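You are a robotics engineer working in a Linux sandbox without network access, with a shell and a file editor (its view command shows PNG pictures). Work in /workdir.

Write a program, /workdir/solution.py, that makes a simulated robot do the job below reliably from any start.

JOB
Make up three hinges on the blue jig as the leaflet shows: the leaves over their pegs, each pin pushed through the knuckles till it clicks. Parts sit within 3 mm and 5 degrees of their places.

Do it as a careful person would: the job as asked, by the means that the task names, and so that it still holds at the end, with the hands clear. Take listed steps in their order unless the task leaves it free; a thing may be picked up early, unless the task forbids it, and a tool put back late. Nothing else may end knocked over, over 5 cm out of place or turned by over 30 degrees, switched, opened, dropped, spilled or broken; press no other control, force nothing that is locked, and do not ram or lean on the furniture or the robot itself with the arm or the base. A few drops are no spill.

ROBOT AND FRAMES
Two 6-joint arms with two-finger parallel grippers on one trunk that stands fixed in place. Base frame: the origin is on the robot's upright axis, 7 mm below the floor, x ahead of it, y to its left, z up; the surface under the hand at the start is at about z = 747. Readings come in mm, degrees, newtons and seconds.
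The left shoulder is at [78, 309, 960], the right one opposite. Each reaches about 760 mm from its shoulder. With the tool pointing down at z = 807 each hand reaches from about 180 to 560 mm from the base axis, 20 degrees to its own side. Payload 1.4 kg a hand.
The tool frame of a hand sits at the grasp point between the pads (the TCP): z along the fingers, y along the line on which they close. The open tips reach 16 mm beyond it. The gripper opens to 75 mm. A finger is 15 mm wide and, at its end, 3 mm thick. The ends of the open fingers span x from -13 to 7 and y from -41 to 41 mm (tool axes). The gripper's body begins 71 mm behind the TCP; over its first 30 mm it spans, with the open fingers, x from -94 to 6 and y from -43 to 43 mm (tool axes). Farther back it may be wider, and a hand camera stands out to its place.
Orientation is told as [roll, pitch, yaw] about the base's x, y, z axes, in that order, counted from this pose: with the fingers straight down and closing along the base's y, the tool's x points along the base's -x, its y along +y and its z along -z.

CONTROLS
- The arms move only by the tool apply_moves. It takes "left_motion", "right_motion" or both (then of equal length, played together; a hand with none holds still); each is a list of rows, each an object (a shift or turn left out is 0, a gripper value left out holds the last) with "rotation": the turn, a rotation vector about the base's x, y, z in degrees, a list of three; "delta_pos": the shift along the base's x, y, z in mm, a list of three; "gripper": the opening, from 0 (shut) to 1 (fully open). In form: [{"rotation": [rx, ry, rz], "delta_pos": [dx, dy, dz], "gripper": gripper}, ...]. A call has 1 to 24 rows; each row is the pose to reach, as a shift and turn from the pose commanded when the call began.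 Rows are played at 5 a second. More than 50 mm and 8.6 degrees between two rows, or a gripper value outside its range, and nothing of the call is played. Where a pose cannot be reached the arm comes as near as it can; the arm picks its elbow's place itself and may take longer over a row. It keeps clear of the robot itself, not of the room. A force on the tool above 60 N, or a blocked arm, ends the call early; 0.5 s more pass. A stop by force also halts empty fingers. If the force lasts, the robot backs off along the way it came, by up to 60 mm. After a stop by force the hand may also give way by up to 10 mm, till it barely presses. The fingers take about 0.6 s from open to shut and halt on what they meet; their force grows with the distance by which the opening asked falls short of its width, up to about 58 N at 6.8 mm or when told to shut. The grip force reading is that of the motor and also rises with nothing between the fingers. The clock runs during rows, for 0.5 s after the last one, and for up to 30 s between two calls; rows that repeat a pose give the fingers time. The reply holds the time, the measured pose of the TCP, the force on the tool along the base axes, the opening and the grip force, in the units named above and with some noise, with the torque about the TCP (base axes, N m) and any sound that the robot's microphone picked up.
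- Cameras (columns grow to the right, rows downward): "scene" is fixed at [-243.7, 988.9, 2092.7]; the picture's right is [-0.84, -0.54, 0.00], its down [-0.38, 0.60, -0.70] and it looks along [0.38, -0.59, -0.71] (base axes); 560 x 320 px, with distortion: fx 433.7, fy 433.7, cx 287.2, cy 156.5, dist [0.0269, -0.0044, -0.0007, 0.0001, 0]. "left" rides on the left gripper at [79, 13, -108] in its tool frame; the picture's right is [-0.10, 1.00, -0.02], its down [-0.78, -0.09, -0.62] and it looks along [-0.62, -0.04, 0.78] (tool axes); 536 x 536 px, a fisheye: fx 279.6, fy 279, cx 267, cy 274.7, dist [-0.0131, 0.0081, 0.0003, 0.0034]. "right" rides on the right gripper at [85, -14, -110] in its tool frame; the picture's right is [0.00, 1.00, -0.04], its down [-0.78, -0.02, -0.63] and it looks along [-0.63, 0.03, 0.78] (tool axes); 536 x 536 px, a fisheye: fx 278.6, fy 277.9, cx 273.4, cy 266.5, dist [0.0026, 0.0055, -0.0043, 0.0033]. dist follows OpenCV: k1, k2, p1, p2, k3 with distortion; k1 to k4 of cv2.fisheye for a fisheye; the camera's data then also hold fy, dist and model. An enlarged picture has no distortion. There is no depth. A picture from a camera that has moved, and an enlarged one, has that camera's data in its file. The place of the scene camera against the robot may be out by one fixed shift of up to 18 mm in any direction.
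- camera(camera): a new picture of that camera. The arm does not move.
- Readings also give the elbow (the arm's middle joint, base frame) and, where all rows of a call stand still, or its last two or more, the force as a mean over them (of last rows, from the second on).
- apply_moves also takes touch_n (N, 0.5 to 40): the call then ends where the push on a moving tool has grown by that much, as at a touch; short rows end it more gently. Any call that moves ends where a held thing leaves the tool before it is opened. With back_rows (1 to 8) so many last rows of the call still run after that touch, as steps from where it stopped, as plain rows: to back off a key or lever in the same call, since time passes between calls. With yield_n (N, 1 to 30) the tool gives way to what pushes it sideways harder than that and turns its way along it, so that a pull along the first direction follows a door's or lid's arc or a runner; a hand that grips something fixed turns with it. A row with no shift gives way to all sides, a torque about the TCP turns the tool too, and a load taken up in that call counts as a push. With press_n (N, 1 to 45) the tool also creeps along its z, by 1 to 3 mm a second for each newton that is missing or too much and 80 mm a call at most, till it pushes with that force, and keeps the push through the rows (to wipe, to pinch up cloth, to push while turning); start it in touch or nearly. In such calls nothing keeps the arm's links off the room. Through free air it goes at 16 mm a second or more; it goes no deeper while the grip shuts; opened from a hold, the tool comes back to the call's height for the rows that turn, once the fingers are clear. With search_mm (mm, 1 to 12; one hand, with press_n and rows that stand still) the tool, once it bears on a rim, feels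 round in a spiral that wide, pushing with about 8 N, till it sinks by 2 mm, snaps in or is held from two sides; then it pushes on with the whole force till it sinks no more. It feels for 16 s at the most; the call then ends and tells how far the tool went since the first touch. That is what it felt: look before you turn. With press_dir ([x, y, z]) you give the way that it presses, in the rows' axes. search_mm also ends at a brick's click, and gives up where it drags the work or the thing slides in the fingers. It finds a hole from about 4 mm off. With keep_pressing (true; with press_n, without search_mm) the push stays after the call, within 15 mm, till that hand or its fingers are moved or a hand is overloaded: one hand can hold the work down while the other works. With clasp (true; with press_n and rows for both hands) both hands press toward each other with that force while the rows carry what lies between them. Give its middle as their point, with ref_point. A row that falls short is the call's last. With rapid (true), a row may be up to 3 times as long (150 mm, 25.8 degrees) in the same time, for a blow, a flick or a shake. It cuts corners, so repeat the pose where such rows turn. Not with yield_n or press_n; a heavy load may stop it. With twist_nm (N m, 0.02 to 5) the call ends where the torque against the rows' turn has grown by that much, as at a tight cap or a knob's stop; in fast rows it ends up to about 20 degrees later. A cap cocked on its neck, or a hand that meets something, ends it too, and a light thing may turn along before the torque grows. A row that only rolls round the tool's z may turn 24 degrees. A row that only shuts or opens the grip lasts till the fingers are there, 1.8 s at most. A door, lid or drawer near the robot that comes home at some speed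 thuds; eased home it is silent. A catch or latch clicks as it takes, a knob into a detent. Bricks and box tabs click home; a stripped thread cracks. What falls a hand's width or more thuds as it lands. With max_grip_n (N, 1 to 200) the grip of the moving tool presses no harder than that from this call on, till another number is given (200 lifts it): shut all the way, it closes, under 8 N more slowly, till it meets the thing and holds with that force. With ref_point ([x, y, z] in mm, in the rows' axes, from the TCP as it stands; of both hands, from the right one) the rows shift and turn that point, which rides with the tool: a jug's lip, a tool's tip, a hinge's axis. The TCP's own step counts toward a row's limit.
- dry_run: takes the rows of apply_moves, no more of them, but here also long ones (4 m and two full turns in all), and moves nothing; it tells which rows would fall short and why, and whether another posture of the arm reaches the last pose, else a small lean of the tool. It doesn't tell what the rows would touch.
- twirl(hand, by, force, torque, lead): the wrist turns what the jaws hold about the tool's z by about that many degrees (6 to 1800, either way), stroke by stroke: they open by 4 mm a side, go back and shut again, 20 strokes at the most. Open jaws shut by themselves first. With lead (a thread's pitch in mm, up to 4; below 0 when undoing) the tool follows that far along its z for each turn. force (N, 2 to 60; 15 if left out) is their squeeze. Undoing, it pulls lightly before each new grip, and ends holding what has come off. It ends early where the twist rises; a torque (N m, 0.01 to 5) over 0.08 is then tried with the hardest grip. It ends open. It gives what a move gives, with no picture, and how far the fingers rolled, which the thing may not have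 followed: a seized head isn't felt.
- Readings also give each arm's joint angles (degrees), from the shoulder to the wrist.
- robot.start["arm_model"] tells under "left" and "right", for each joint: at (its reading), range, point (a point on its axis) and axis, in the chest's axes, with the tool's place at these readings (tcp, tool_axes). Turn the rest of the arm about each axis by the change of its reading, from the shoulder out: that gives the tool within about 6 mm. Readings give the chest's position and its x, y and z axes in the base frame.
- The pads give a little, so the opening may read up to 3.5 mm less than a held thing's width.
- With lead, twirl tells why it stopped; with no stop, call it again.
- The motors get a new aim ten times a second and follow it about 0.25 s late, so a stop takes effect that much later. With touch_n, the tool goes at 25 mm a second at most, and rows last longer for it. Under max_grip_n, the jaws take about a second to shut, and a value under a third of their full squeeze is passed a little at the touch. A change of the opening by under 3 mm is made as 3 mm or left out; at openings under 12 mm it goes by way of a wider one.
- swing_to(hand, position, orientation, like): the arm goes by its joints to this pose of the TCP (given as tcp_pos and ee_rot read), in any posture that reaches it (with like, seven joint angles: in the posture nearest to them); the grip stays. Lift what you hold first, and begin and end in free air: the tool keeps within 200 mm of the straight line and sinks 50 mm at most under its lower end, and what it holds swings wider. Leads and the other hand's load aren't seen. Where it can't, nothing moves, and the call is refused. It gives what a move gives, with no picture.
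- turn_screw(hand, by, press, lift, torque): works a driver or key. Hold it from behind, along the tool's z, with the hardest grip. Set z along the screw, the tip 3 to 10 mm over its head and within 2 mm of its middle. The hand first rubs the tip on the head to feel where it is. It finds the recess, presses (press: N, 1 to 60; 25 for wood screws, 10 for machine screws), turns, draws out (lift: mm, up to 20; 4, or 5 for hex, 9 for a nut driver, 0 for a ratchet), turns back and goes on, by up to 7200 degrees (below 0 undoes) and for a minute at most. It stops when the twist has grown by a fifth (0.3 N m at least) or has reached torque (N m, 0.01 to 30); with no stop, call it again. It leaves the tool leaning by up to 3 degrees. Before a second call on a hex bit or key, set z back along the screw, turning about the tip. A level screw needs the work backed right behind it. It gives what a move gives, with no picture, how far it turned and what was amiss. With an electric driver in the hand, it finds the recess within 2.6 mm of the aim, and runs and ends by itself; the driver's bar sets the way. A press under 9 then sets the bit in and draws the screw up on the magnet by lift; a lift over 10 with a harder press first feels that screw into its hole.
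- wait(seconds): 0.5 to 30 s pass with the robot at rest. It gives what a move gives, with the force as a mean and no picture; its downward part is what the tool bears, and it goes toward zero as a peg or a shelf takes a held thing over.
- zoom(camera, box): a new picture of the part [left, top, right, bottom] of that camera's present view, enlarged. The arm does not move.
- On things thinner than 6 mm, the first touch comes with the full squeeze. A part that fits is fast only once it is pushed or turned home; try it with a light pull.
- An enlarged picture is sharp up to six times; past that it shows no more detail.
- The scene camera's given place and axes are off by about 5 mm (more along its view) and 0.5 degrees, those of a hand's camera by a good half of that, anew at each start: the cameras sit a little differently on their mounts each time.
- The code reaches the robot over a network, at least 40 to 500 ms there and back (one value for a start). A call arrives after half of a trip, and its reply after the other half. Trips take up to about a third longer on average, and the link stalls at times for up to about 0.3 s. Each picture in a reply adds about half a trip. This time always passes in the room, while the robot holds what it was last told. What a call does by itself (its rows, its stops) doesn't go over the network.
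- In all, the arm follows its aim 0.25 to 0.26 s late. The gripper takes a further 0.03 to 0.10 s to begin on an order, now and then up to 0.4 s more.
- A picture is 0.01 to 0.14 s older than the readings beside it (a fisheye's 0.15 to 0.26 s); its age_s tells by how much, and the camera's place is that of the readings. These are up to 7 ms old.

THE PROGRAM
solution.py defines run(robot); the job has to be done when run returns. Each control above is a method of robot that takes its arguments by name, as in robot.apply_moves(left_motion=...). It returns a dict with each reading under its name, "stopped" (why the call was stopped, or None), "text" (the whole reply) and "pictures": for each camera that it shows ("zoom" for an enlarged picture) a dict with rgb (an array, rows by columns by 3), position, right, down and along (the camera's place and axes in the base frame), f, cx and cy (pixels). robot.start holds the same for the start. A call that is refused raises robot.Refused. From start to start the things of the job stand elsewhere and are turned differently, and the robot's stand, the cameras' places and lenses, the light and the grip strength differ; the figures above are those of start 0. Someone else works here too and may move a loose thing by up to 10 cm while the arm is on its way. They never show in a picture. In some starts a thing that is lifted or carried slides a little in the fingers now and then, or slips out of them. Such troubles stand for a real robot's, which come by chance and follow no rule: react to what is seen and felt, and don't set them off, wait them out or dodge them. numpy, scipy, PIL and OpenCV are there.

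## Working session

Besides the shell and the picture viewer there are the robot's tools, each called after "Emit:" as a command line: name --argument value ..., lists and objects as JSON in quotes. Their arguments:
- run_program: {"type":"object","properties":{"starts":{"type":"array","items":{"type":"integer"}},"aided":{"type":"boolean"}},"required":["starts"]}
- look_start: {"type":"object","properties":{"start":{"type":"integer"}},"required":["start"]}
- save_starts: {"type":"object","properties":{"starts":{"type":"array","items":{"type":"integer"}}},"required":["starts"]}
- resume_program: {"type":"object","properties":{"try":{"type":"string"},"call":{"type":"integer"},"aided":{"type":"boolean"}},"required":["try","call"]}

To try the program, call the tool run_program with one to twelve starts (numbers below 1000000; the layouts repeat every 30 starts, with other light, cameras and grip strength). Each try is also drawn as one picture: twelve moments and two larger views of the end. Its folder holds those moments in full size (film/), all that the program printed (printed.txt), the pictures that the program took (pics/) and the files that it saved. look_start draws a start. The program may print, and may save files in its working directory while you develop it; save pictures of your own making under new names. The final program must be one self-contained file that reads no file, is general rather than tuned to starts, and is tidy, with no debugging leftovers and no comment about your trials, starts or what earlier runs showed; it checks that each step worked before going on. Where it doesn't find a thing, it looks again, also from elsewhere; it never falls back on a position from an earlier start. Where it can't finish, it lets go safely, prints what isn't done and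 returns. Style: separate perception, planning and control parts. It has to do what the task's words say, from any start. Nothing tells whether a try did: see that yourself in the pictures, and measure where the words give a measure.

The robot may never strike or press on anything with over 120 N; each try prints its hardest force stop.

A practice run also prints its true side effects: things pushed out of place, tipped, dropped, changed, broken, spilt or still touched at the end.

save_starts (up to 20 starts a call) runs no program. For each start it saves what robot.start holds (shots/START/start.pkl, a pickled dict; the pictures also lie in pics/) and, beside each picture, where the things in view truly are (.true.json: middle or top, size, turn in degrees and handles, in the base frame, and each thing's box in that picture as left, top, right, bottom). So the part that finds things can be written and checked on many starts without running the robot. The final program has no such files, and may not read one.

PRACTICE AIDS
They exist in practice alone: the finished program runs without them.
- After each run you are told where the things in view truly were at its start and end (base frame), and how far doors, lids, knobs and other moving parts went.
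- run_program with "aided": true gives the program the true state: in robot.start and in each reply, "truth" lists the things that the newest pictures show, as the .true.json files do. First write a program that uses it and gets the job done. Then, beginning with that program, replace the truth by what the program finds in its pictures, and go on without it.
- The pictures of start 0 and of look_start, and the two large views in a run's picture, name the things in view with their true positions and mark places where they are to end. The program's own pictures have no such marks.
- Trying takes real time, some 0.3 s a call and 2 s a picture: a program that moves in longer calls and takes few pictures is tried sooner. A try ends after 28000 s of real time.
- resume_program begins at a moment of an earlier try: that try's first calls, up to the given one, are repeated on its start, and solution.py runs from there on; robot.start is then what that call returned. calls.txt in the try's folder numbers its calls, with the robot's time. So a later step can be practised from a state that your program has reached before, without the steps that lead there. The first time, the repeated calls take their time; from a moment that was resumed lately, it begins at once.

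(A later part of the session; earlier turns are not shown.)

```bash
cd /workdir && cat src/00_head.py src/10_geom.py src/20_solids.py src/30_parts.py
```

```text
"""Make up three hinges on the blue jig: two-knuckle leaves, one-knuckle leaves, then pins.

Lengths are in mm and angles in degrees; poses are 4x4 matrices.  The file has four parts:
geometry (arm and part models), perception, planning and control.
"""
import collections
import contextlib
import copy
import functools
import itertools
import re

import cv2
import numpy as np
from scipy.optimize import least_squares
from scipy.spatial import ConvexHull
from scipy.spatial.transform import Rotation


# ======================================================================================
# Geometry: poses and the arms
# ======================================================================================

def rot(axis, degrees):
    """Rotation about the coordinate axis 'x', 'y' or 'z'."""
    c, s = np.cos(np.radians(degrees)), np.sin(np.radians(degrees))
    i, j = {"x": (1, 2), "y": (2, 0), "z": (0, 1)}[axis]
    R = np.eye(3)
    R[i, i], R[i, j], R[j, i], R[j, j] = c, -s, s, c
    return R


def pose(R=np.eye(3), p=(0.0, 0.0, 0.0)):
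    T = np.eye(4)
    T[:3, :3], T[:3, 3] = R, p
    return T


def shift(x=0.0, y=0.0, z=0.0):
    return pose(p=(x, y, z))


def flat(x, y, z, yaw):
    return pose(rot("z", yaw), (x, y, z))


def inv(T):
    return pose(T[:3, :3].T, -T[:3, :3].T @ T[:3, 3])


def apply(T, points):
    return np.asarray(points, float) @ T[:3, :3].T + T[:3, 3]


def turn(vector):
    return cv2.Rodrigues(np.radians(np.asarray(vector, float)))[0]


def turn_vector(R):
    return Rotation.from_matrix(R).as_rotvec(degrees=True)


def nudged(T, step):
    """T shifted by step[:3] and turned about its own origin by step[3:], in the parent's axes."""
    return pose(turn(step[3:6]) @ T[:3, :3], T[:3, 3] + step[:3])


def step_between(A, B):
    """The step for which nudged(A, step) is B."""
    return np.r_[B[:3, 3] - A[:3, 3], turn_vector(B[:3, :3] @ A[:3, :3].T)]


def offset(seat, T):
    """Shift and turn of T from the seat, in the seat's axes."""
    return step_between(np.eye(4), inv(seat) @ T)


def heading(T):
    return np.degrees(np.arctan2(T[1, 0], T[0, 0]))


def tilt(T):
    return np.degrees(np.arccos(np.clip(T[2, 2], -1, 1)))


def wrap(degrees):
    return (degrees + 180.0) % 360.0 - 180.0


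def unit(v):
    return v / (np.linalg.norm(v, axis=-1, keepdims=True) + 1e-12)


SIDES = {"left": 1.0, "right": -1.0}
FINGERS_DOWN = np.diag([-1.0, 1.0, -1.0])
SHOULDER_X, SHOULDER_Y, SHOULDER_Z, SHOULDER_OUT = 60.0, 300.0, 960.0, 20.0
UPPER_ARM, FOREARM, FOREARM_BEND, WRIST = 264.0, 252.24, 13.76, 74.0
WRIST_TO_TCP = np.array([44.0, 0.0, 166.3])


def shoulder(side):
    return np.array([SHOULDER_X, SHOULDER_Y * SIDES[side], SHOULDER_Z])


def forward(q, side):
    """Tool pose for six joint angles, counted alike for both arms."""
    slopes = np.radians([q[1], q[1] + q[2] - FOREARM_BEND, q[1] + q[2] + q[3]])
    links = np.array([UPPER_ARM, FOREARM, WRIST])
    wrist = np.array([SHOULDER_OUT + links @ np.sin(slopes), 0.0, links @ np.cos(slopes)])
    swing = rot("z", q[0])
    R = swing @ rot("y", q[1] + q[2] + q[3] - 180) @ rot("x", q[4]) @ rot("z", q[5]) @ FINGERS_DOWN
    return pose(R, shoulder(side) + swing @ wrist + R @ WRIST_TO_TCP)


def joints(T, side):
    """Joint angles for a tool pose; the arm is straight for one that lies beyond its length."""
    wrist = T[:3, 3] - T[:3, :3] @ WRIST_TO_TCP - shoulder(side)
    swing = np.arctan2(wrist[1], wrist[0])
    M = rot("z", -np.degrees(swing)) @ T[:3, :3] @ FINGERS_DOWN
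    lean = np.arctan2(M[0, 2], M[2, 2])
    out = np.hypot(wrist[0], wrist[1]) - SHOULDER_OUT + WRIST * np.sin(lean)
    up = wrist[2] + WRIST * np.cos(lean)
    cosine = (out ** 2 + up ** 2 - UPPER_ARM ** 2 - FOREARM ** 2) / (2 * UPPER_ARM * FOREARM)
    bend = np.arccos(min(max(cosine, -1.0), 1.0))
    lift = np.arctan2(out, up) - np.arctan2(FOREARM * np.sin(bend), UPPER_ARM + FOREARM * np.cos(bend))
    elbow = bend + np.radians(FOREARM_BEND)
    return np.degrees([swing, lift, elbow, lean + np.pi - lift - elbow,
                       -np.arcsin(np.clip(M[1, 2], -1, 1)), np.arctan2(M[1, 0], M[1, 1])])


# ======================================================================================
# Geometry: shapes.  Each solid gives points on its edges, and tells what it hides.
# ======================================================================================

def along_line(a, b, spacing):
    n = max(1, int(round(np.linalg.norm(b - a) / spacing)))
    return a + np.outer((np.arange(n) + 0.5) / n, b - a), np.tile(unit(b - a), (n, 1))


def stacked(pieces):
    return tuple(np.concatenate(column) for column in zip(*pieces))


class Block:
    """A convex solid with flat faces."""

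    SKIN = 0.12

    def __init__(self, corners):
        self.corners = np.asarray(corners, float)
        hull = ConvexHull(self.corners)
        self.planes = np.unique(hull.equations.round(6), axis=0)
        self.centre = self.corners.mean(0)
        self.radius = np.linalg.norm(self.corners - self.centre, axis=1).max()
        self.triangles, self.creases = self.corners[hull.simplices], []
        for i, others in enumerate(hull.neighbors):
            for j in others[others > i]:
                if hull.equations[i, :3] @ hull.equations[j, :3] < 0.9999:
                    a, b = sorted(set(hull.simplices[i]) & set(hull.simplices[j]))
                    self.creases.append((a, b, hull.equations[[i, j]]))
        self.creases.sort(key=lambda crease: crease[:2])

    def edges(self, eye, spacing):
        """Points, directions and an 'is part of the outline' flag of the edges that face the eye."""
        pieces = []
        for a, b, faces in self.creases:
            facing = faces @ np.r_[eye, 1.0] > 0
            if facing.any():
                points, directions = along_line(self.corners[a], self.corners[b], spacing)
                pieces.append((points, directions, np.full(len(points), not facing.all())))
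        return pieces

    def surface(self, spacing=2.5):
        """Points spread over the faces."""
        patches = []
        for a, b, c in self.triangles:
            u, v = np.meshgrid(*(np.linspace(0, 1, int(np.linalg.norm(end - a) / spacing) + 2) for end in (b, c)))
            patches.append((a + u[..., None] * (b - a) + v[..., None] * (c - a))[u + v < 1.001])
        return np.unique(np.concatenate(patches).round(2), axis=0)

    def hides(self, eye, points, margin=0.0):
        """Which lines of sight pass through the solid, grown by the margin."""
        sight = points - eye
        towards = self.centre - eye
        near = towards @ towards - (unit(sight) @ towards) ** 2 < (self.radius + 2 * margin) ** 2
        hidden = np.zeros(len(points), bool)
        if near.any():
            outside = self.planes @ np.r_[eye, 1.0] + self.SKIN - margin
            rate = sight[near] @ self.planes[:, :3].T
            rate[np.abs(rate) < 1e-9] = 1e-9
            crossing = -outside / rate
            enter = np.where(rate < 0, crossing, 0.0).max(1)
            leave = np.where(rate > 0, crossing, 1.0).min(1)
            hidden[near] = enter < leave
        return hidden


class Bulk(Block):
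    """A solid that is only roughly known: it hides things but offers no edges."""

    def edges(self, eye, spacing):
        return []


def box(xs, ys, zs, solid=Block):
    return solid(list(itertools.product(xs, ys, zs)))


class Ring:
    """A circle on a face: the rim of a hole or of a screw head."""

    def __init__(self, centre, axis, radius):
        self.centre, self.radius = np.asarray(centre, float), radius
        self.across = np.delete(np.eye(3), axis, 0)

    def points(self, n):
        angle = (np.arange(n) + 0.5) * 2 * np.pi / n
        return (self.centre + self.radius * np.c_[np.cos(angle), np.sin(angle)] @ self.across,
                np.c_[-np.sin(angle), np.cos(angle)] @ self.across)

    def edges(self, eye, spacing):
        points, directions = self.points(max(8, int(8 * self.radius / spacing)))
        return [(points, directions, np.ones(len(points), bool))]

    def hides(self, eye, points, margin=0.0):
        return np.zeros(len(points), bool)


class Round(Block):
    """A convex turned solid along a coordinate axis; the profile lists (position, radius)."""

    def __init__(self, origin, axis, profile):
        self.axis = np.eye(3)[axis]
        self.rings = [Ring(np.asarray(origin) + t * self.axis, axis, r) for t, r in profile]
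        self.slopes = [(r1 - r0) / (t1 - t0) for (t0, r0), (t1, r1) in zip(profile, profile[1:])]
        super().__init__(np.concatenate([ring.points(20)[0] for ring in self.rings]))

    def edges(self, eye, spacing):
        pieces = []
        for low, high, slope in zip(self.rings, self.rings[1:], self.slopes):
            height = (eye - low.centre) @ self.axis
            radial = eye - low.centre - height * self.axis
            cosine = (low.radius + slope * height) / np.linalg.norm(radial)
            if abs(cosine) < 1:
                for sine in np.sqrt(1 - cosine ** 2) * np.array([-1, 1]):
                    out = cosine * unit(radial) + sine * np.cross(self.axis, unit(radial))
                    points, directions = along_line(low.centre + low.radius * out,
                                                    high.centre + high.radius * out, spacing)
                    pieces.append((points, directions, np.ones(len(points), bool)))
        for k, ring in enumerate(self.rings):
            points, directions, _ = ring.edges(eye, spacing)[0]
            out = unit(points - ring.centre)
            normals = [-self.axis] + [out - slope * self.axis for slope in self.slopes] + [self.axis]
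            before, after = (((eye - points) * n).sum(1) > 0 for n in normals[k:k + 2])
            keep = before | after if k in (0, len(self.slopes)) else before != after
            pieces.append((points[keep], directions[keep], (before != after)[keep]))
        return pieces


class Shape:
    """A rigid thing made of solids, drawn at some scale."""

    def __init__(self, solids, spacing, glossy=False, scale=1.0):
        self.solids, self.spacing, self.glossy, self.scale = solids, spacing, glossy, scale

    def scaled(self, scale):
        return Shape(self.solids, self.spacing, self.glossy, scale)

    def surface(self):
        return self.scale * np.concatenate([solid.surface() for solid in self.solids if isinstance(solid, Block)])

    def hides(self, eye, points, margin=0.0):
        eye, points = eye / self.scale, points / self.scale
        return np.any([solid.hides(eye, points, margin) for solid in self.solids], axis=0)

    def edges(self, eye):
        points, directions, outline = stacked([piece for solid in self.solids
                                               for piece in solid.edges(eye / self.scale, self.spacing)])
        points = points * self.scale
        seen = ~self.hides(eye, points)
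        return points[seen], directions[seen], outline[seen]


# ======================================================================================
# Geometry: the parts, at nominal size.  A leaf's origin lies under the middle of the hinge
# axis, which is x; the jig's lies on its middle pad; a pin's lies on its shoulder.
# ======================================================================================

TWO, ONE, PIN, JIG = "two-knuckle leaf", "one-knuckle leaf", "hinge pin", "jig"
STEPS = (TWO, ONE, PIN)  # the order of the leaflet

LEAF_HALF, PLATE_INNER, PLATE_OUTER, PLATE = 35.0, 6.12, 34.94, 2.33
KNUCKLE, BORE, HOLE, PEG_Y, PEG_HEIGHT = 5.49, 3.11, 2.48, 22.05, 7.5
PLATE_SIDE = {TWO: 1.0, ONE: -1.0}
PEG_X = {TWO: 23.0, ONE: 12.88}
KNUCKLE_SPANS = {TWO: [(-LEAF_HALF, -12.48), (12.48, LEAF_HALF)], ONE: [(-11.62, 11.62)]}
HEAD, HEAD_LENGTH, PIN_LENGTH = 5.47, 12.2, 68.8
PIN_SHANK = [(0.0, 2.69), (66.1, 2.69), (PIN_LENGTH, 1.4)]
PIN_HEAD = [(-HEAD_LENGTH, 3.67), (-9.55, HEAD), (0.0, HEAD)]
STATION_Y = {"left": 96.55, "middle": 0.0, "right": -96.55}
JIG_X, JIG_HALF, PAD_FOOT, TABLE = (-42.0, 45.05), 143.05, -14.6, -23.55
FINGER_END, FINGER_FRONT, FINGER_BACK, FULL_GAP = 15.15, 5.5, -6.0, 75.0


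def holes(kind, y=0.0):
    return [Ring((x, y + PLATE_SIDE[kind] * PEG_Y, z), 2, HOLE) for x in (-PEG_X[kind], PEG_X[kind]) for z in (0, PLATE)]


def plate(kind, y=0.0, solid=Block):
    return box((-LEAF_HALF, LEAF_HALF), y + PLATE_SIDE[kind] * np.array([PLATE_INNER, PLATE_OUTER]), (0, PLATE), solid)


def leaf_solids(kind, y=0.0):
    side, solids = PLATE_SIDE[kind], [plate(kind, y)] + holes(kind, y)
    for span in KNUCKLE_SPANS[kind]:
        solids.append(Round((0, y, KNUCKLE), 0, [(x, KNUCKLE) for x in span]))
        solids.append(box((span[0] - 0.2, span[1] + 0.2), (y + side, y + side * 6.4), (-0.2, PLATE + 0.2), Bulk))
        solids += [Ring((x, y, KNUCKLE), 0, BORE) for x in span]
    return solids


def jig_solids():
    solids = [box(JIG_X, (-JIG_HALF, JIG_HALF), (TABLE, PAD_FOOT))]
    solids += [Ring((x, y, PAD_FOOT + 0.15), 2, 2.68) for x in (-35.8, 35.8) for y in (-136.05, 136.05)]
    for y in STATION_Y.values():
        solids.append(box((-28.3, 28.2), (y - 29.2, y + 29.2), (PAD_FOOT, 0)))
        solids += [Round((sign * PEG_X[kind], y + PLATE_SIDE[kind] * PEG_Y, 0), 2,
                         [(0, 2.26), (3.0, 2.26), (PEG_HEIGHT, 0.81)])
                   for kind in (TWO, ONE) for sign in (-1, 1)]
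    return solids


def hand_shape(gap):
    """The fingers and the gripper's body in the tool frame."""
    def finger(side, *levels):
        return [(x, side * (gap / 2 + y), z) for z, xs, ys in levels for x in xs for y in ys]

    solids = [box((-94, 7), (-50, 50), (-110, -52), Bulk), box((-80, -10), (-32, 32), (-260, -100), Bulk)]
    for side in (-1, 1):
        solids.append(Block(finger(side, (FINGER_END, (FINGER_BACK, FINGER_FRONT), (0.16, 2.92)),
                                   (-10.0, (-27.8, 5.2), (0.3, 7.6)))))
        solids.append(Bulk(finger(side, (-9.5, (-28.5, 6), (-0.2, 8)), (-56, (-75, 7), (0, 32)))))
    return Shape(solids, 0.6)


SHAPES = {JIG: Shape(jig_solids(), 2.0), TWO: Shape(leaf_solids(TWO), 1.2), ONE: Shape(leaf_solids(ONE), 1.2),
          # the head counts threefold: it is what tells a pin from any other bright strip
          PIN: Shape([Round((0, 0, 0), 0, PIN_SHANK)] + 3 * [Round((0, 0, 0), 0, PIN_HEAD)], 1.0, glossy=True)}
HOLES = {kind: Shape([plate(kind, solid=Bulk)] + holes(kind), 0.6) for kind in (TWO, ONE)}
EXTENT = {TWO: ((-LEAF_HALF, LEAF_HALF), (-KNUCKLE, PLATE_OUTER), (0, 2 * KNUCKLE)),
          ONE: ((-LEAF_HALF, LEAF_HALF), (-PLATE_OUTER, KNUCKLE), (0, 2 * KNUCKLE)),
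          PIN: ((-HEAD_LENGTH, PIN_LENGTH), (-HEAD, HEAD), (-HEAD, HEAD))}
FACES = {kind: [(x, side * y, PLATE) for x in range(-30, 31, 10) for y in (10, 16, 28, 32)]
         for kind, side in PLATE_SIDE.items()}
FACES[PIN] = [(x, 0, 0) for x in range(-8, 65, 3)]
CENTRES = {kind: (0, side * (PLATE_INNER + PLATE_OUTER) / 2, PLATE) for kind, side in PLATE_SIDE.items()}
CENTRES[PIN] = ((PIN_LENGTH - HEAD_LENGTH) / 2, 0, 0)


class Part:
    """A leaf, a pin or the jig at some pose."""

    def __init__(self, kind, T, scale):
        self.kind, self.pose, self.scale = kind, T, scale

    @property
    def corners(self):
        return apply(self.pose, self.scale * np.array(list(itertools.product(*EXTENT[self.kind]))))

    @property
    def surface(self):
        return apply(self.pose, self.scale * SHAPES[self.kind].surface)

    @property
    def centre(self):
        """The pose moved to the middle of the plate or of the pin."""
        return self.pose @ shift(*self.scale * np.array(CENTRES[self.kind]))

    @property
    def middle(self):
        return self.centre[:3, 3]

    def looks_like(self, other, eye, within=12.0):
        """Whether the two, seen from the eye, lie so much alike that they must be one and the same thing."""
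        apart = np.linalg.norm(np.cross(other.middle - eye, unit(self.middle - eye)))
        return self.kind == other.kind and apart < within and abs(self.pose[:3, 0] @ other.pose[:3, 0]) > 0.97
```

```bash
cd /workdir && cat src/40_view.py src/45_calib.py src/50_find.py
```

```text
# ======================================================================================
# Perception: pictures, and fitting shapes to their edges
# ======================================================================================

LENS_HALF_ANGLE = 59.0
EDGE_ERROR = 0.5  # pixels
GAMMA = 2.2  # edges are placed in linear light, where blur does not move them


def greyness(colours):
    """1 for the colour of steel, 0 for that of the table, the racks or the jig."""
    warmth = np.log((colours[..., 0] + 8) / (colours[..., 1:].min(-1) + 8))
    return np.clip(np.minimum(0.45 - warmth, warmth + 0.3) / 0.15, 0, 1)


class Picture:
    """One picture with its lens.  Points are given in the camera's own axes."""

    def __init__(self, data):
        self.rgb = np.asarray(data["rgb"], np.float32)
        self.light = cv2.GaussianBlur((self.rgb + 8.0) ** GAMMA, (0, 0), 0.7)
        tone = self.light[::2] ** (0.5 / GAMMA)
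        self.grain = max(0.25, 2.0 * np.median(np.linalg.norm(np.diff(tone, axis=0), axis=2)))
        self.size = np.array(self.rgb.shape[1::-1])
        self.heed = np.ones(self.rgb.shape[:2], np.float32)  # how much an edge counts at each pixel
        self.focal = np.array([data["f"], data.get("fy", data["f"])])
        self.middle = np.array([data["cx"], data["cy"]]) - 0.5
        self.fisheye = np.asarray(data["dist"], float) if data.get("model") == "fisheye" else None
        axes = np.c_[data["right"], data["down"], data["along"]]
        self.read_pose = pose(Rotation.from_matrix(axes).as_matrix(), data["position"])

    def round_steel(self):
        """The same picture, in which only edges beside something grey count."""
        other = copy.copy(self)
        other.heed = 0.15 + 0.85 * cv2.dilate(greyness(cv2.GaussianBlur(self.rgb, (0, 0), 0.8)), np.ones((5, 5)))
        return other

    def project(self, points):
        if self.fisheye is None:
            return points[..., :2] / np.maximum(points[..., 2:], 1e-6) * self.focal + self.middle
        out = np.hypot(points[..., 0], points[..., 1]) + 1e-9
        angle = np.arctan2(out, points[..., 2])
        bent = angle * np.polyval(np.r_[self.fisheye[::-1], 1.0], np.minimum(angle, 1.3) ** 2)
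        return points[..., :2] * (bent / out)[..., None] * self.focal + self.middle

    def shows(self, points, border=4):
        pixels = self.project(points)
        inside = ((pixels > border) & (pixels < self.size - 1 - border)).all(-1)
        return inside & (unit(points)[..., 2] > np.cos(np.radians(LENS_HALF_ANGLE)))

    def frame(self, points):
        """A square box [left, top, right, bottom] of the picture round these points."""
        pixels = self.project(points)
        half = int(np.clip(np.ptp(pixels, axis=0).max() / 2 + 14, 48, 200))
        middle = np.clip((pixels.min(0) + pixels.max(0)) / 2, half, self.size - half).astype(int)
        return np.r_[middle - half, middle + half].tolist()

    @staticmethod
    def sample(image, pixels):
        return cv2.remap(image, pixels.astype(np.float32), None, cv2.INTER_LINEAR,
                         borderMode=cv2.BORDER_REPLICATE)

    def edges_near(self, pixels, normals, reach, glossy):
        """Offsets along the normals and weights (0 to 1) of the clearest edges within reach.

        On glossy things only sharp edges count, not the soft flanks of a highlight.
        """
        reach += 2 * glossy
        steps = np.arange(-reach - 2, reach + 3)
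        lines = pixels[:, None] + steps[:, None] * normals[:, None]
        beside = (normals[:, ::-1] * [1, -1])[:, None]
        left, centre, right = (self.sample(self.light, lines + k * beside) for k in (-1.5, 0, 1.5))
        profile = (left + centre + right) / 3
        slope = np.linalg.norm(profile[:, 2:] - profile[:, :-2], axis=2)
        if glossy:
            slope = slope - 0.9 * cv2.blur(slope, (9, 1))
        sideways = np.linalg.norm((left - right)[:, 2:-2], axis=2) / 1.5
        before, here, after = slope[:, :-2], slope[:, 1:-1], slope[:, 2:]
        strength = np.where((here > before) & (here >= after), np.maximum((1 + glossy) * here - sideways, 0), 0.0)
        strength *= 0.5 / GAMMA * profile[:, 2:-2].mean(2) ** (0.5 / GAMMA - 1)
        offset = steps[2:-2] + 0.5 * (before - after) / np.minimum(before - 2 * here + after, -1e-6)
        best = np.argsort(-strength, axis=1)[:, :2 + reach // 4]
        strength = np.take_along_axis(strength, best, 1)
        offset = np.where(strength > 0, np.take_along_axis(offset, best, 1), 0.0)
        heed = np.take_along_axis(self.sample(self.heed, lines[:, 2:-2]), best, 1)
        return offset, heed * strength ** 2 / (strength ** 2 + self.grain ** 2)


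class Outline:
    """The visible edge points of a shape at pose T, and the picture's edges near them."""

    def __init__(self, picture, shape, T, covers):
        points, directions, outline = shape.edges(inv(T)[:3, 3])
        seen = picture.shows(apply(T, points))
        for cover, place, margin in covers:
            seen &= ~cover.hides(inv(place)[:3, 3], apply(inv(place) @ T, points), margin)
        self.picture, self.glossy, self.share, self.points = picture, shape.glossy, seen.mean(), points[seen]
        self.weights = np.where(outline[seen], 1.0, 0.4)
        there = apply(T, self.points)
        self.pixels = picture.project(there)
        flow = np.stack([picture.project(there + 0.01 * axis) - self.pixels for axis in T[:3, :3].T], 1) / 0.01
        self.normals = unit(np.einsum("nij,ni->nj", flow, directions[seen]))[:, ::-1] * [1, -1]
        gain = np.einsum("nij,nj->ni", flow, self.normals)
        self.jacobian = np.c_[gain, np.radians(np.cross(self.points, gain))]
        self.offsets = self.clarity = None

    def measure(self, reach):
        self.offsets, self.clarity = self.picture.edges_near(self.pixels, self.normals, reach, self.glossy)

    def support(self, step, width):
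        """How well each edge point is matched after the step."""
        miss = self.offsets - (self.jacobian @ step)[:, None]
        return (self.clarity * np.exp(-0.5 * (miss / width) ** 2)).max(1)

    def search(self, spread, reach):
        """The step, within the spread, that puts the most points on edges (annealed sampling)."""
        random = np.random.default_rng(0)
        some = random.permutation(len(self.points))[:300]
        jacobian, weights = self.jacobian[some] @ spread, self.weights[some] / self.weights[some].sum()
        miss = np.arange(-reach - 3, reach + 3.25, 0.5)[:, None] - self.offsets[some, None]
        trials = np.r_[np.zeros((1, 6)), random.normal(size=(1199, 6))]
        for width in np.geomspace(max(1.0, reach / 7), 0.9, 6):
            table = (self.clarity[some, None] * np.exp(-0.5 * (miss / width) ** 2)).max(2)
            cells = np.clip(2 * (trials @ jacobian.T + reach + 3) + 0.5, 0, table.shape[1] - 1).astype(int)
            merit = table[np.arange(len(some)), cells] @ weights - 0.003 * (trials ** 2).sum(1)
            best = trials[np.argsort(-merit)[:24]]
            jitter = np.linalg.cholesky(np.linalg.inv(jacobian.T * weights @ jacobian * 5 / width ** 2 + 4 * np.eye(6)))
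            trials = np.r_[best, np.repeat(best, 24, 0) + random.normal(size=(576, 6)) @ jitter.T]
        return spread @ best[0]

    def settle(self, drift, prior, width):
        """Robust least squares step and its information; drift is the way already gone from the guess."""
        step, rows = np.zeros(6), np.arange(len(self.points))
        trust = min(1.0, 150 / len(rows)) / EDGE_ERROR ** 2
        for scale in np.geomspace(width, 0.8, 5):
            miss = self.offsets - (self.jacobian @ step)[:, None]
            weight = self.clarity / (1 + (miss / scale) ** 2) ** 2
            nearest = weight.argmax(1)
            weighted = self.jacobian.T * weight[rows, nearest] * self.weights ** 2 * trust
            information = weighted @ self.jacobian + prior
            step = np.linalg.solve(information, weighted @ self.offsets[rows, nearest] - prior @ drift)
        return step, information


class Fit:
    """A shape fitted to a picture from a guess of its pose in the camera's axes.

    slack is the guess's uncertainty: three shifts and three turns in the shape's own axes, then
    its distance from the camera.  covers lists (shape, pose, margin) of things that may hide it.
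    share is the part of its edges that is in view, and score the part of those that is matched.
    """

    def __init__(self, picture, shape, guess, slack, covers=()):
        ray = np.r_[unit(inv(guess)[:3, 3]) * slack[6], 0, 0, 0]
        variance = np.diag(np.square(slack[:6])) + np.outer(ray, ray)
        self.pose, self.score, self.share, self.doubt = guess, 0.0, 0.0, np.sqrt(np.diag(variance))
        for width in (None, 2.5, 1.2):
            outline = Outline(picture, shape, self.pose, covers)
            if len(outline.points) < 25:
                return
            if width is None:
                spread = np.linalg.cholesky(variance)
                sway = np.percentile(np.linalg.norm(outline.jacobian @ spread, axis=1), 80)
                reach = int(np.clip(2.5 * sway, 4, 60))
                outline.measure(reach)
                step = outline.search(spread, reach)
            else:
                outline.measure(int(2 * width + 1))
                drift = step_between(np.eye(4), inv(guess) @ self.pose)
                step, information = outline.settle(drift, np.linalg.inv(variance), width)
            self.pose = self.pose @ nudged(np.eye(4), step)
        self.score, self.share = np.average(outline.support(step, 1.0), weights=outline.weights), outline.share
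        self.doubt = np.sqrt(np.diag(np.linalg.inv(information)))


class Sight:
    """A picture, with the pose of its camera in the room and the hand that hides part of it."""

    def __init__(self, picture, camera, hand, scale):
        self.picture, self.camera, self.eye, self.hand, self.scale = picture, camera, camera[:3, 3], hand, scale

    def fit(self, shape, guess, slack, others=(), rounds=2):
        """The best fit of a shape near a guess of its pose in the room; others are parts that may hide it."""
        covers = [(SHAPES[part.kind].scaled(self.scale), inv(self.camera) @ part.pose, 0.8) for part in others]
        best, start = None, inv(self.camera) @ guess
        for narrowing in np.geomspace(1.0, 0.5, rounds):
            fit = Fit(self.picture, shape.scaled(self.scale), start, narrowing * np.array(slack), [self.hand] + covers)
            if best is None or fit.score > best.score + 0.005:
                best, start = fit, fit.pose
        best.pose = self.camera @ best.pose
        return best

    def round_steel(self):
        return Sight(self.picture.round_steel(), self.camera, self.hand, self.scale)

    def shows_well(self, points):
        return self.picture.shows(apply(inv(self.camera), points), border=30).all()

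    def colours_at(self, points):
        return Picture.sample(self.picture.rgb, self.picture.project(apply(inv(self.camera), points))[None])[0]

    def top_view(self, origin, size, cell):
        """The picture as it falls on a level plane from the origin on, and where it is not hidden."""
        xs, ys = np.mgrid[0:size[0]:cell, 0:size[1]:cell]
        points = apply(inv(self.camera), np.dstack([xs, ys, np.zeros_like(xs)]) + origin)
        hand, to_tool = self.hand[0], inv(self.hand[1])
        hidden = hand.hides(to_tool[:3, 3], apply(to_tool, points.reshape(-1, 3)), 1.5).reshape(xs.shape)
        colours = Picture.sample(cv2.GaussianBlur(self.picture.rgb, (0, 0), 0.8), self.picture.project(points))
        return colours, self.picture.shows(points) & ~hidden


# ======================================================================================
# Perception: where the hands truly are.  The joints read off by some degrees and give
# under their load; sightings of the fixed jig tell by how much, and the parts' scale.
# ======================================================================================

ERROR_SPREAD = np.array([3.0] * 6 + [0.7] * 6 + [2.0] * 4 + [1.0] * 6)
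USUAL_POSTURE = np.array([0.0, 45.0, 70.0, 45.0, 0.0, 0.0])
SIGHTING_SPREAD = np.array([0.8, 0.8, 0.8, 0.25, 0.25, 0.25])
USUAL_SCALE = 1.05


def true_tool(q, errors, side):
    """Tool pose for the joint readings q, given the joints' offsets, gains and sags and two shifts."""
    upper, fore, wrist = np.sin(np.radians([q[1], q[1] + q[2] - FOREARM_BEND, q[1:4].sum()]))
    hand = forward(np.r_[0.0, q[1:]], side)[:3, :3] @ [0.1, 0.0, 1.0]
    wrist = 0.6 * wrist + 0.4 * hand[0]
    loads = np.array([0.55 * upper + 0.35 * fore + 0.1 * wrist, 0.8 * fore + 0.2 * wrist, wrist, -hand[1]])
    angles = q + errors[:6] + errors[6:12] * (q - USUAL_POSTURE) / 50 + np.r_[0.0, errors[12:16] * loads, 0.0]
    return shift(*errors[16:19]) @ forward(angles, side) @ shift(*errors[19:22])


class Calibration:
    def __init__(self):
        self.errors = {side: np.zeros(len(ERROR_SPREAD)) for side in SIDES}
        self.mounts = {}  # the tool's pose in its camera's axes
        self.jig, self.scale, self.sightings = None, USUAL_SCALE, []

    def true(self, reading, side):
        return true_tool(joints(reading, side), self.errors[side], side)

    def reading(self, T, side):
        """What the arm reads when its tool is truly at T."""
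        wanted = joints(T, side)
        q = wanted
        for _ in range(3):
            q = q + wanted - joints(true_tool(q, self.errors[side], side), side)
        return forward(q, side)

    def add(self, side, reading, seen, weight):
        """Take in the jig's pose as seen by a hand's camera, and fit everything anew."""
        self.sightings.append((side, joints(reading, side), seen[:3, :3], seen[:3, 3] / self.scale, weight))
        jig = reading @ inv(self.mounts[side]) @ seen if self.jig is None else self.jig
        start = np.r_[jig[:3, 3], heading(jig), self.scale, np.ravel(list(self.errors.values()))]
        self.jig, self.scale, self.errors = self.unpack(least_squares(self.misfit, start, x_scale="jac", ftol=1e-4).x)

    @staticmethod
    def unpack(values):
        return flat(*values[:4]), values[4], dict(zip(SIDES, values[5:].reshape(2, -1)))

    def misfit(self, values):
        jig, scale, errors = self.unpack(values)
        rows = [[(scale - USUAL_SCALE) / 0.05]] + [error / ERROR_SPREAD for error in errors.values()]
        for side, q, R, p, weight in self.sightings:
            seen = jig @ inv(pose(R, p * scale)) @ self.mounts[side]
            miss = step_between(true_tool(q, errors[side], side), seen) * weight / SIGHTING_SPREAD
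            rows.append(miss / (1 + miss @ miss / 12) ** 0.33)
        return np.concatenate(rows)


# ======================================================================================
# Perception: finding the jig and the loose parts
# ======================================================================================

FAINT_FIT, POOR_FIT, FAIR_FIT, CLEAR_FIT = 0.4, 0.5, 0.6, 0.73
JIG_SLACK, FINE_SLACK = (1.5, 1.2, 1.2, 0.3, 0.3, 0.3, 0), (0.25, 0.25, 0.25, 0.05, 0.05, 0.05, 0)
SEATED_SLACK = {TWO: (1.5, 1.5, 2, 4, 3, 2, 1), ONE: (1.5, 1.5, 2, 4, 3, 2, 1), PIN: (3, 0.7, 0.4, 0.01, 0.3, 0.3, 0)}
CLOSE_SLACK = {TWO: (2, 2, 1.5, 1.5, 1.5, 1.5, 4), ONE: (2, 2, 1.5, 1.5, 1.5, 1.5, 4), PIN: (2, 1.5, 1.5, 0.01, 1, 1.5, 4)}
SLIP_SLACK = {TWO: (4, 2, 3, 4, 10, 3, 2), ONE: (4, 2, 3, 4, 10, 3, 2), PIN: (4, 1.5, 3, 0.01, 10, 3, 2)}


def find_jig(sight, height):
    """The fit of the jig, found as a blue oblong near the given height, or None."""
    origin, cell = np.array([150.0, -650.0, height]), 2.0
    colours, seen = sight.top_view(origin, (750, 1300), cell)
    red, green, blue = np.moveaxis(colours, 2, 0)
    mask = ((blue > 1.15 * red + 3) & (green > red) & seen).astype(np.uint8)
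    mask = cv2.morphologyEx(cv2.medianBlur(mask, 3), cv2.MORPH_CLOSE, np.ones((5, 5)))
    eye, fits = sight.eye, []
    for contour in cv2.findContours(mask, cv2.RETR_EXTERNAL, cv2.CHAIN_APPROX_SIMPLE)[0]:
        corners = origin + np.c_[cv2.boxPoints(cv2.minAreaRect(contour))[:, ::-1] * cell, np.zeros(4)]
        short, long = sorted(np.diff(corners[:3], axis=0), key=np.linalg.norm)
        growth = (np.linalg.norm(long) + cell) / (2 * JIG_HALF * sight.scale)
        if 0.75 < growth < 1.3 and 55 < np.linalg.norm(short) < 150:
            middle = eye + (corners.mean(0) - eye) / growth + [0, 0, -PAD_FOOT * sight.scale]
            guess = flat(*middle, np.degrees(np.arctan(-long[0] / (long[1] + 1e-9))))
            fits += [sight.fit(SHAPES[JIG], guess @ pose(rot("x", roll)), (4, 5, 4, 2, 3, 2, 6), rounds=4)
                     for roll in (0, -3, 3)]
    return max((fit for fit in fits if fit.score > 0.48 and fit.share > 0.6), key=lambda fit: fit.score, default=None)


def grey_patches(colours, seen, cell, oblongs, yaws):
    """Where a grey figure made of oblongs (start, end, width) lies in a top view: (x, y, yaw), best first."""
    tone = np.sqrt(colours + 8.0)
    slope_x, slope_y = cv2.Sobel(tone, -1, 0, 1) / 4, cv2.Sobel(tone, -1, 1, 0) / 4
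    grey = greyness(colours) * seen
    length, width = 2 * max(oblong[1] for oblong in oblongs), max(oblong[2] for oblong in oblongs)
    half = int(np.hypot(length, width) / 2 / cell) + 2
    xs, ys = np.mgrid[-half:half + 1, -half:half + 1] * cell

    def sum_over(image, weights):
        return cv2.filter2D(image.astype(np.float32), -1, weights.astype(np.float32))

    def clarity(slope, other):
        excess = np.maximum(slope - 1.5 * other, 0) ** 2 * seen
        return excess / (excess + 0.5)

    merits = []
    for yaw in yaws:
        cos, sin = rot("z", yaw)[:2, 0].tolist()
        along, across = xs * cos + ys * sin, np.abs(ys * cos - xs * sin)
        lengthwise, crosswise = (np.sqrt((slope_x * a + slope_y * b) ** 2 @ np.ones(3, np.float32))
                                 for a, b in ((cos, sin), (-sin, cos)))
        sides = sum(np.exp(-((across - w / 2) / cell) ** 2) * (along > a) * (along < b) for a, b, w in oblongs)
        ends = sum(1.5 * np.exp(-((along - x) / cell) ** 2) * (across < w / 2) for *span, w in oblongs for x in span)
        inside = sum((along > a) * (along < b) * (across < (w - cell) / 2) for a, b, w in oblongs)
        edges = sum_over(clarity(crosswise, lengthwise), sides) + sum_over(clarity(lengthwise, crosswise), ends)
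        merits.append(edges / (sides + ends).sum() * (0.1 + 0.9 * sum_over(grey, inside / inside.sum())))
    merit, best, found = np.max(merits, 0), np.argmax(merits, 0), []
    while merit.max() > 0.2 and len(found) < 14:
        row, column = np.unravel_index(merit.argmax(), merit.shape)
        yaw = float(yaws[best[row, column]])
        found.append((row * cell, column * cell, yaw))
        taken = cv2.boxPoints(((float(column), float(row)), ((width + 10) / cell, 1.3 * length / cell), -yaw))
        cv2.fillConvexPoly(merit, taken.round().astype(np.int32), 0.0)
    return found


def readings(centre, pins, scale, rolls=(0,)):
    """The parts that an oblong with this centre might be."""
    return [Part(kind, centre @ pose(rot("z", yaw) @ rot("x", roll)) @ shift(*-scale * np.array(CENTRES[kind])), scale)
            for kind in ((PIN,) if pins else (TWO, ONE)) for yaw in (0, 180) for roll in rolls]


def best_match(sight, guesses, slack, rounds, others=()):
    """The score and the fitted part for the guess that suits the picture best."""
    matches = []
    for guess in guesses:
        fit = sight.fit(SHAPES[guess.kind], guess.pose, slack, others, rounds)
        grey = greyness(sight.colours_at(apply(fit.pose, sight.scale * np.array(FACES[guess.kind])))).mean()
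        facing = 1.0 if guess.kind == PIN else abs(unit(apply(inv(fit.pose), sight.eye))[2])
        score = fit.score * min(1.0, 0.4 + grey) * min(1.0, 0.4 + fit.share) * min(1.0, 0.4 + 2 * facing)
        matches.append((score, Part(guess.kind, fit.pose, sight.scale)))
    return max(matches, key=lambda match: match[0])


def gleams(sight, pin):
    """Whether the pin is brighter than what lies on either side of it."""
    left, middle, right = (sight.colours_at(apply(pin.pose @ shift(y=y), FACES[PIN])).min(1) + 8 for y in (-5, 0, 5))
    return min(np.median(middle / left), np.median(middle / right)) > 1.1


def spot_parts(sight, middle, reach, pins):
    """What look like pins, or else leaves, within reach of a point at about its height, clearest first."""
    scale, cell, origin = sight.scale, 1.1 if pins else 1.5, middle - [reach, reach, 0]
    if pins:
        neck = -CENTRES[PIN][0]
        oblongs = [(neck - HEAD_LENGTH, neck, 2 * HEAD), (neck, neck + PIN_LENGTH, 2 * PIN_SHANK[0][1])]
        yaws, slack = np.arange(-180, 180, 4.0), np.array((3, 1, 1, 0.01, 1, 2, 3))
    else:
        oblongs = [(-LEAF_HALF, LEAF_HALF, PLATE_OUTER - PLATE_INNER)]
        yaws, slack = np.arange(-90, 90, 4.0), np.array((2, 2.5, 1, 8, 5, 2, 8))
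    colours, seen = sight.top_view(origin, (2 * reach, 2 * reach), cell)
    sight, matches = sight.round_steel(), []
    for x, y, yaw in grey_patches(colours, seen, cell, np.array(oblongs) * scale, yaws):
        part = best_match(sight, readings(flat(*(origin + [x, y, 0]), yaw), pins, scale), slack, 1)[1]
        matches.append(best_match(sight, [part], 0.6 * slack, 1))
    return [part for score, part in sorted(matches, key=lambda match: -match[0])
            if score > 0.38 and (not pins or gleams(sight, part) and sight.shows_well(part.corners))]


def levelled(sight, T, height):
    """The pose T laid level at this height, on the same line of sight."""
    eye = sight.eye
    return flat(*eye + (T[:3, 3] - eye) * (height - eye[2]) / (T[2, 3] - eye[2]), heading(T))


def identify(sight, guess, pads, covers=()):
    """The part that an enlarged picture shows where one is guessed to be, however it lies, or None.

    pads is the height of the jig's pads: things lie a little below it, or on the jig a little above.
    """
    pins = guess.kind == PIN
    spin = 0.01 if pins else 1.0
    score, part = best_match(sight, [guess], (3, 3, 2, spin, 1, 2, 4), 3, covers)
    if score < CLEAR_FIT:
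        if pins:
            guesses = [part for height in (-19, -12, -6, 5) for x in (-5, 5)
                       for part in readings(levelled(sight, guess.centre, pads + height) @ shift(x), pins, sight.scale)]
            rough = best_match(sight, guesses, (4, 2, 1, spin, 2, 2, 2), 2)[1]
        else:
            guesses = readings(guess.centre, pins, sight.scale, (-30, 0, 30, 155, 205))
            rough = best_match(sight.round_steel(), guesses, (3, 3, 2, 12, 8, 3, 8), 4)[1]
        other_score, other = best_match(sight, [rough], (1, 1, 1, 4 * spin, 3, 1, 4), 3, covers)
        if other_score > score + 0.02:
            score, part = other_score, other
    return part if score > (FAIR_FIT + POOR_FIT) / 2 and abs(part.middle[2] - pads) < 32 else None


def shows_holes(sight, leaf):
    return sight.fit(HOLES[leaf.kind], leaf.pose, FINE_SLACK, rounds=1).score > 0.4
```

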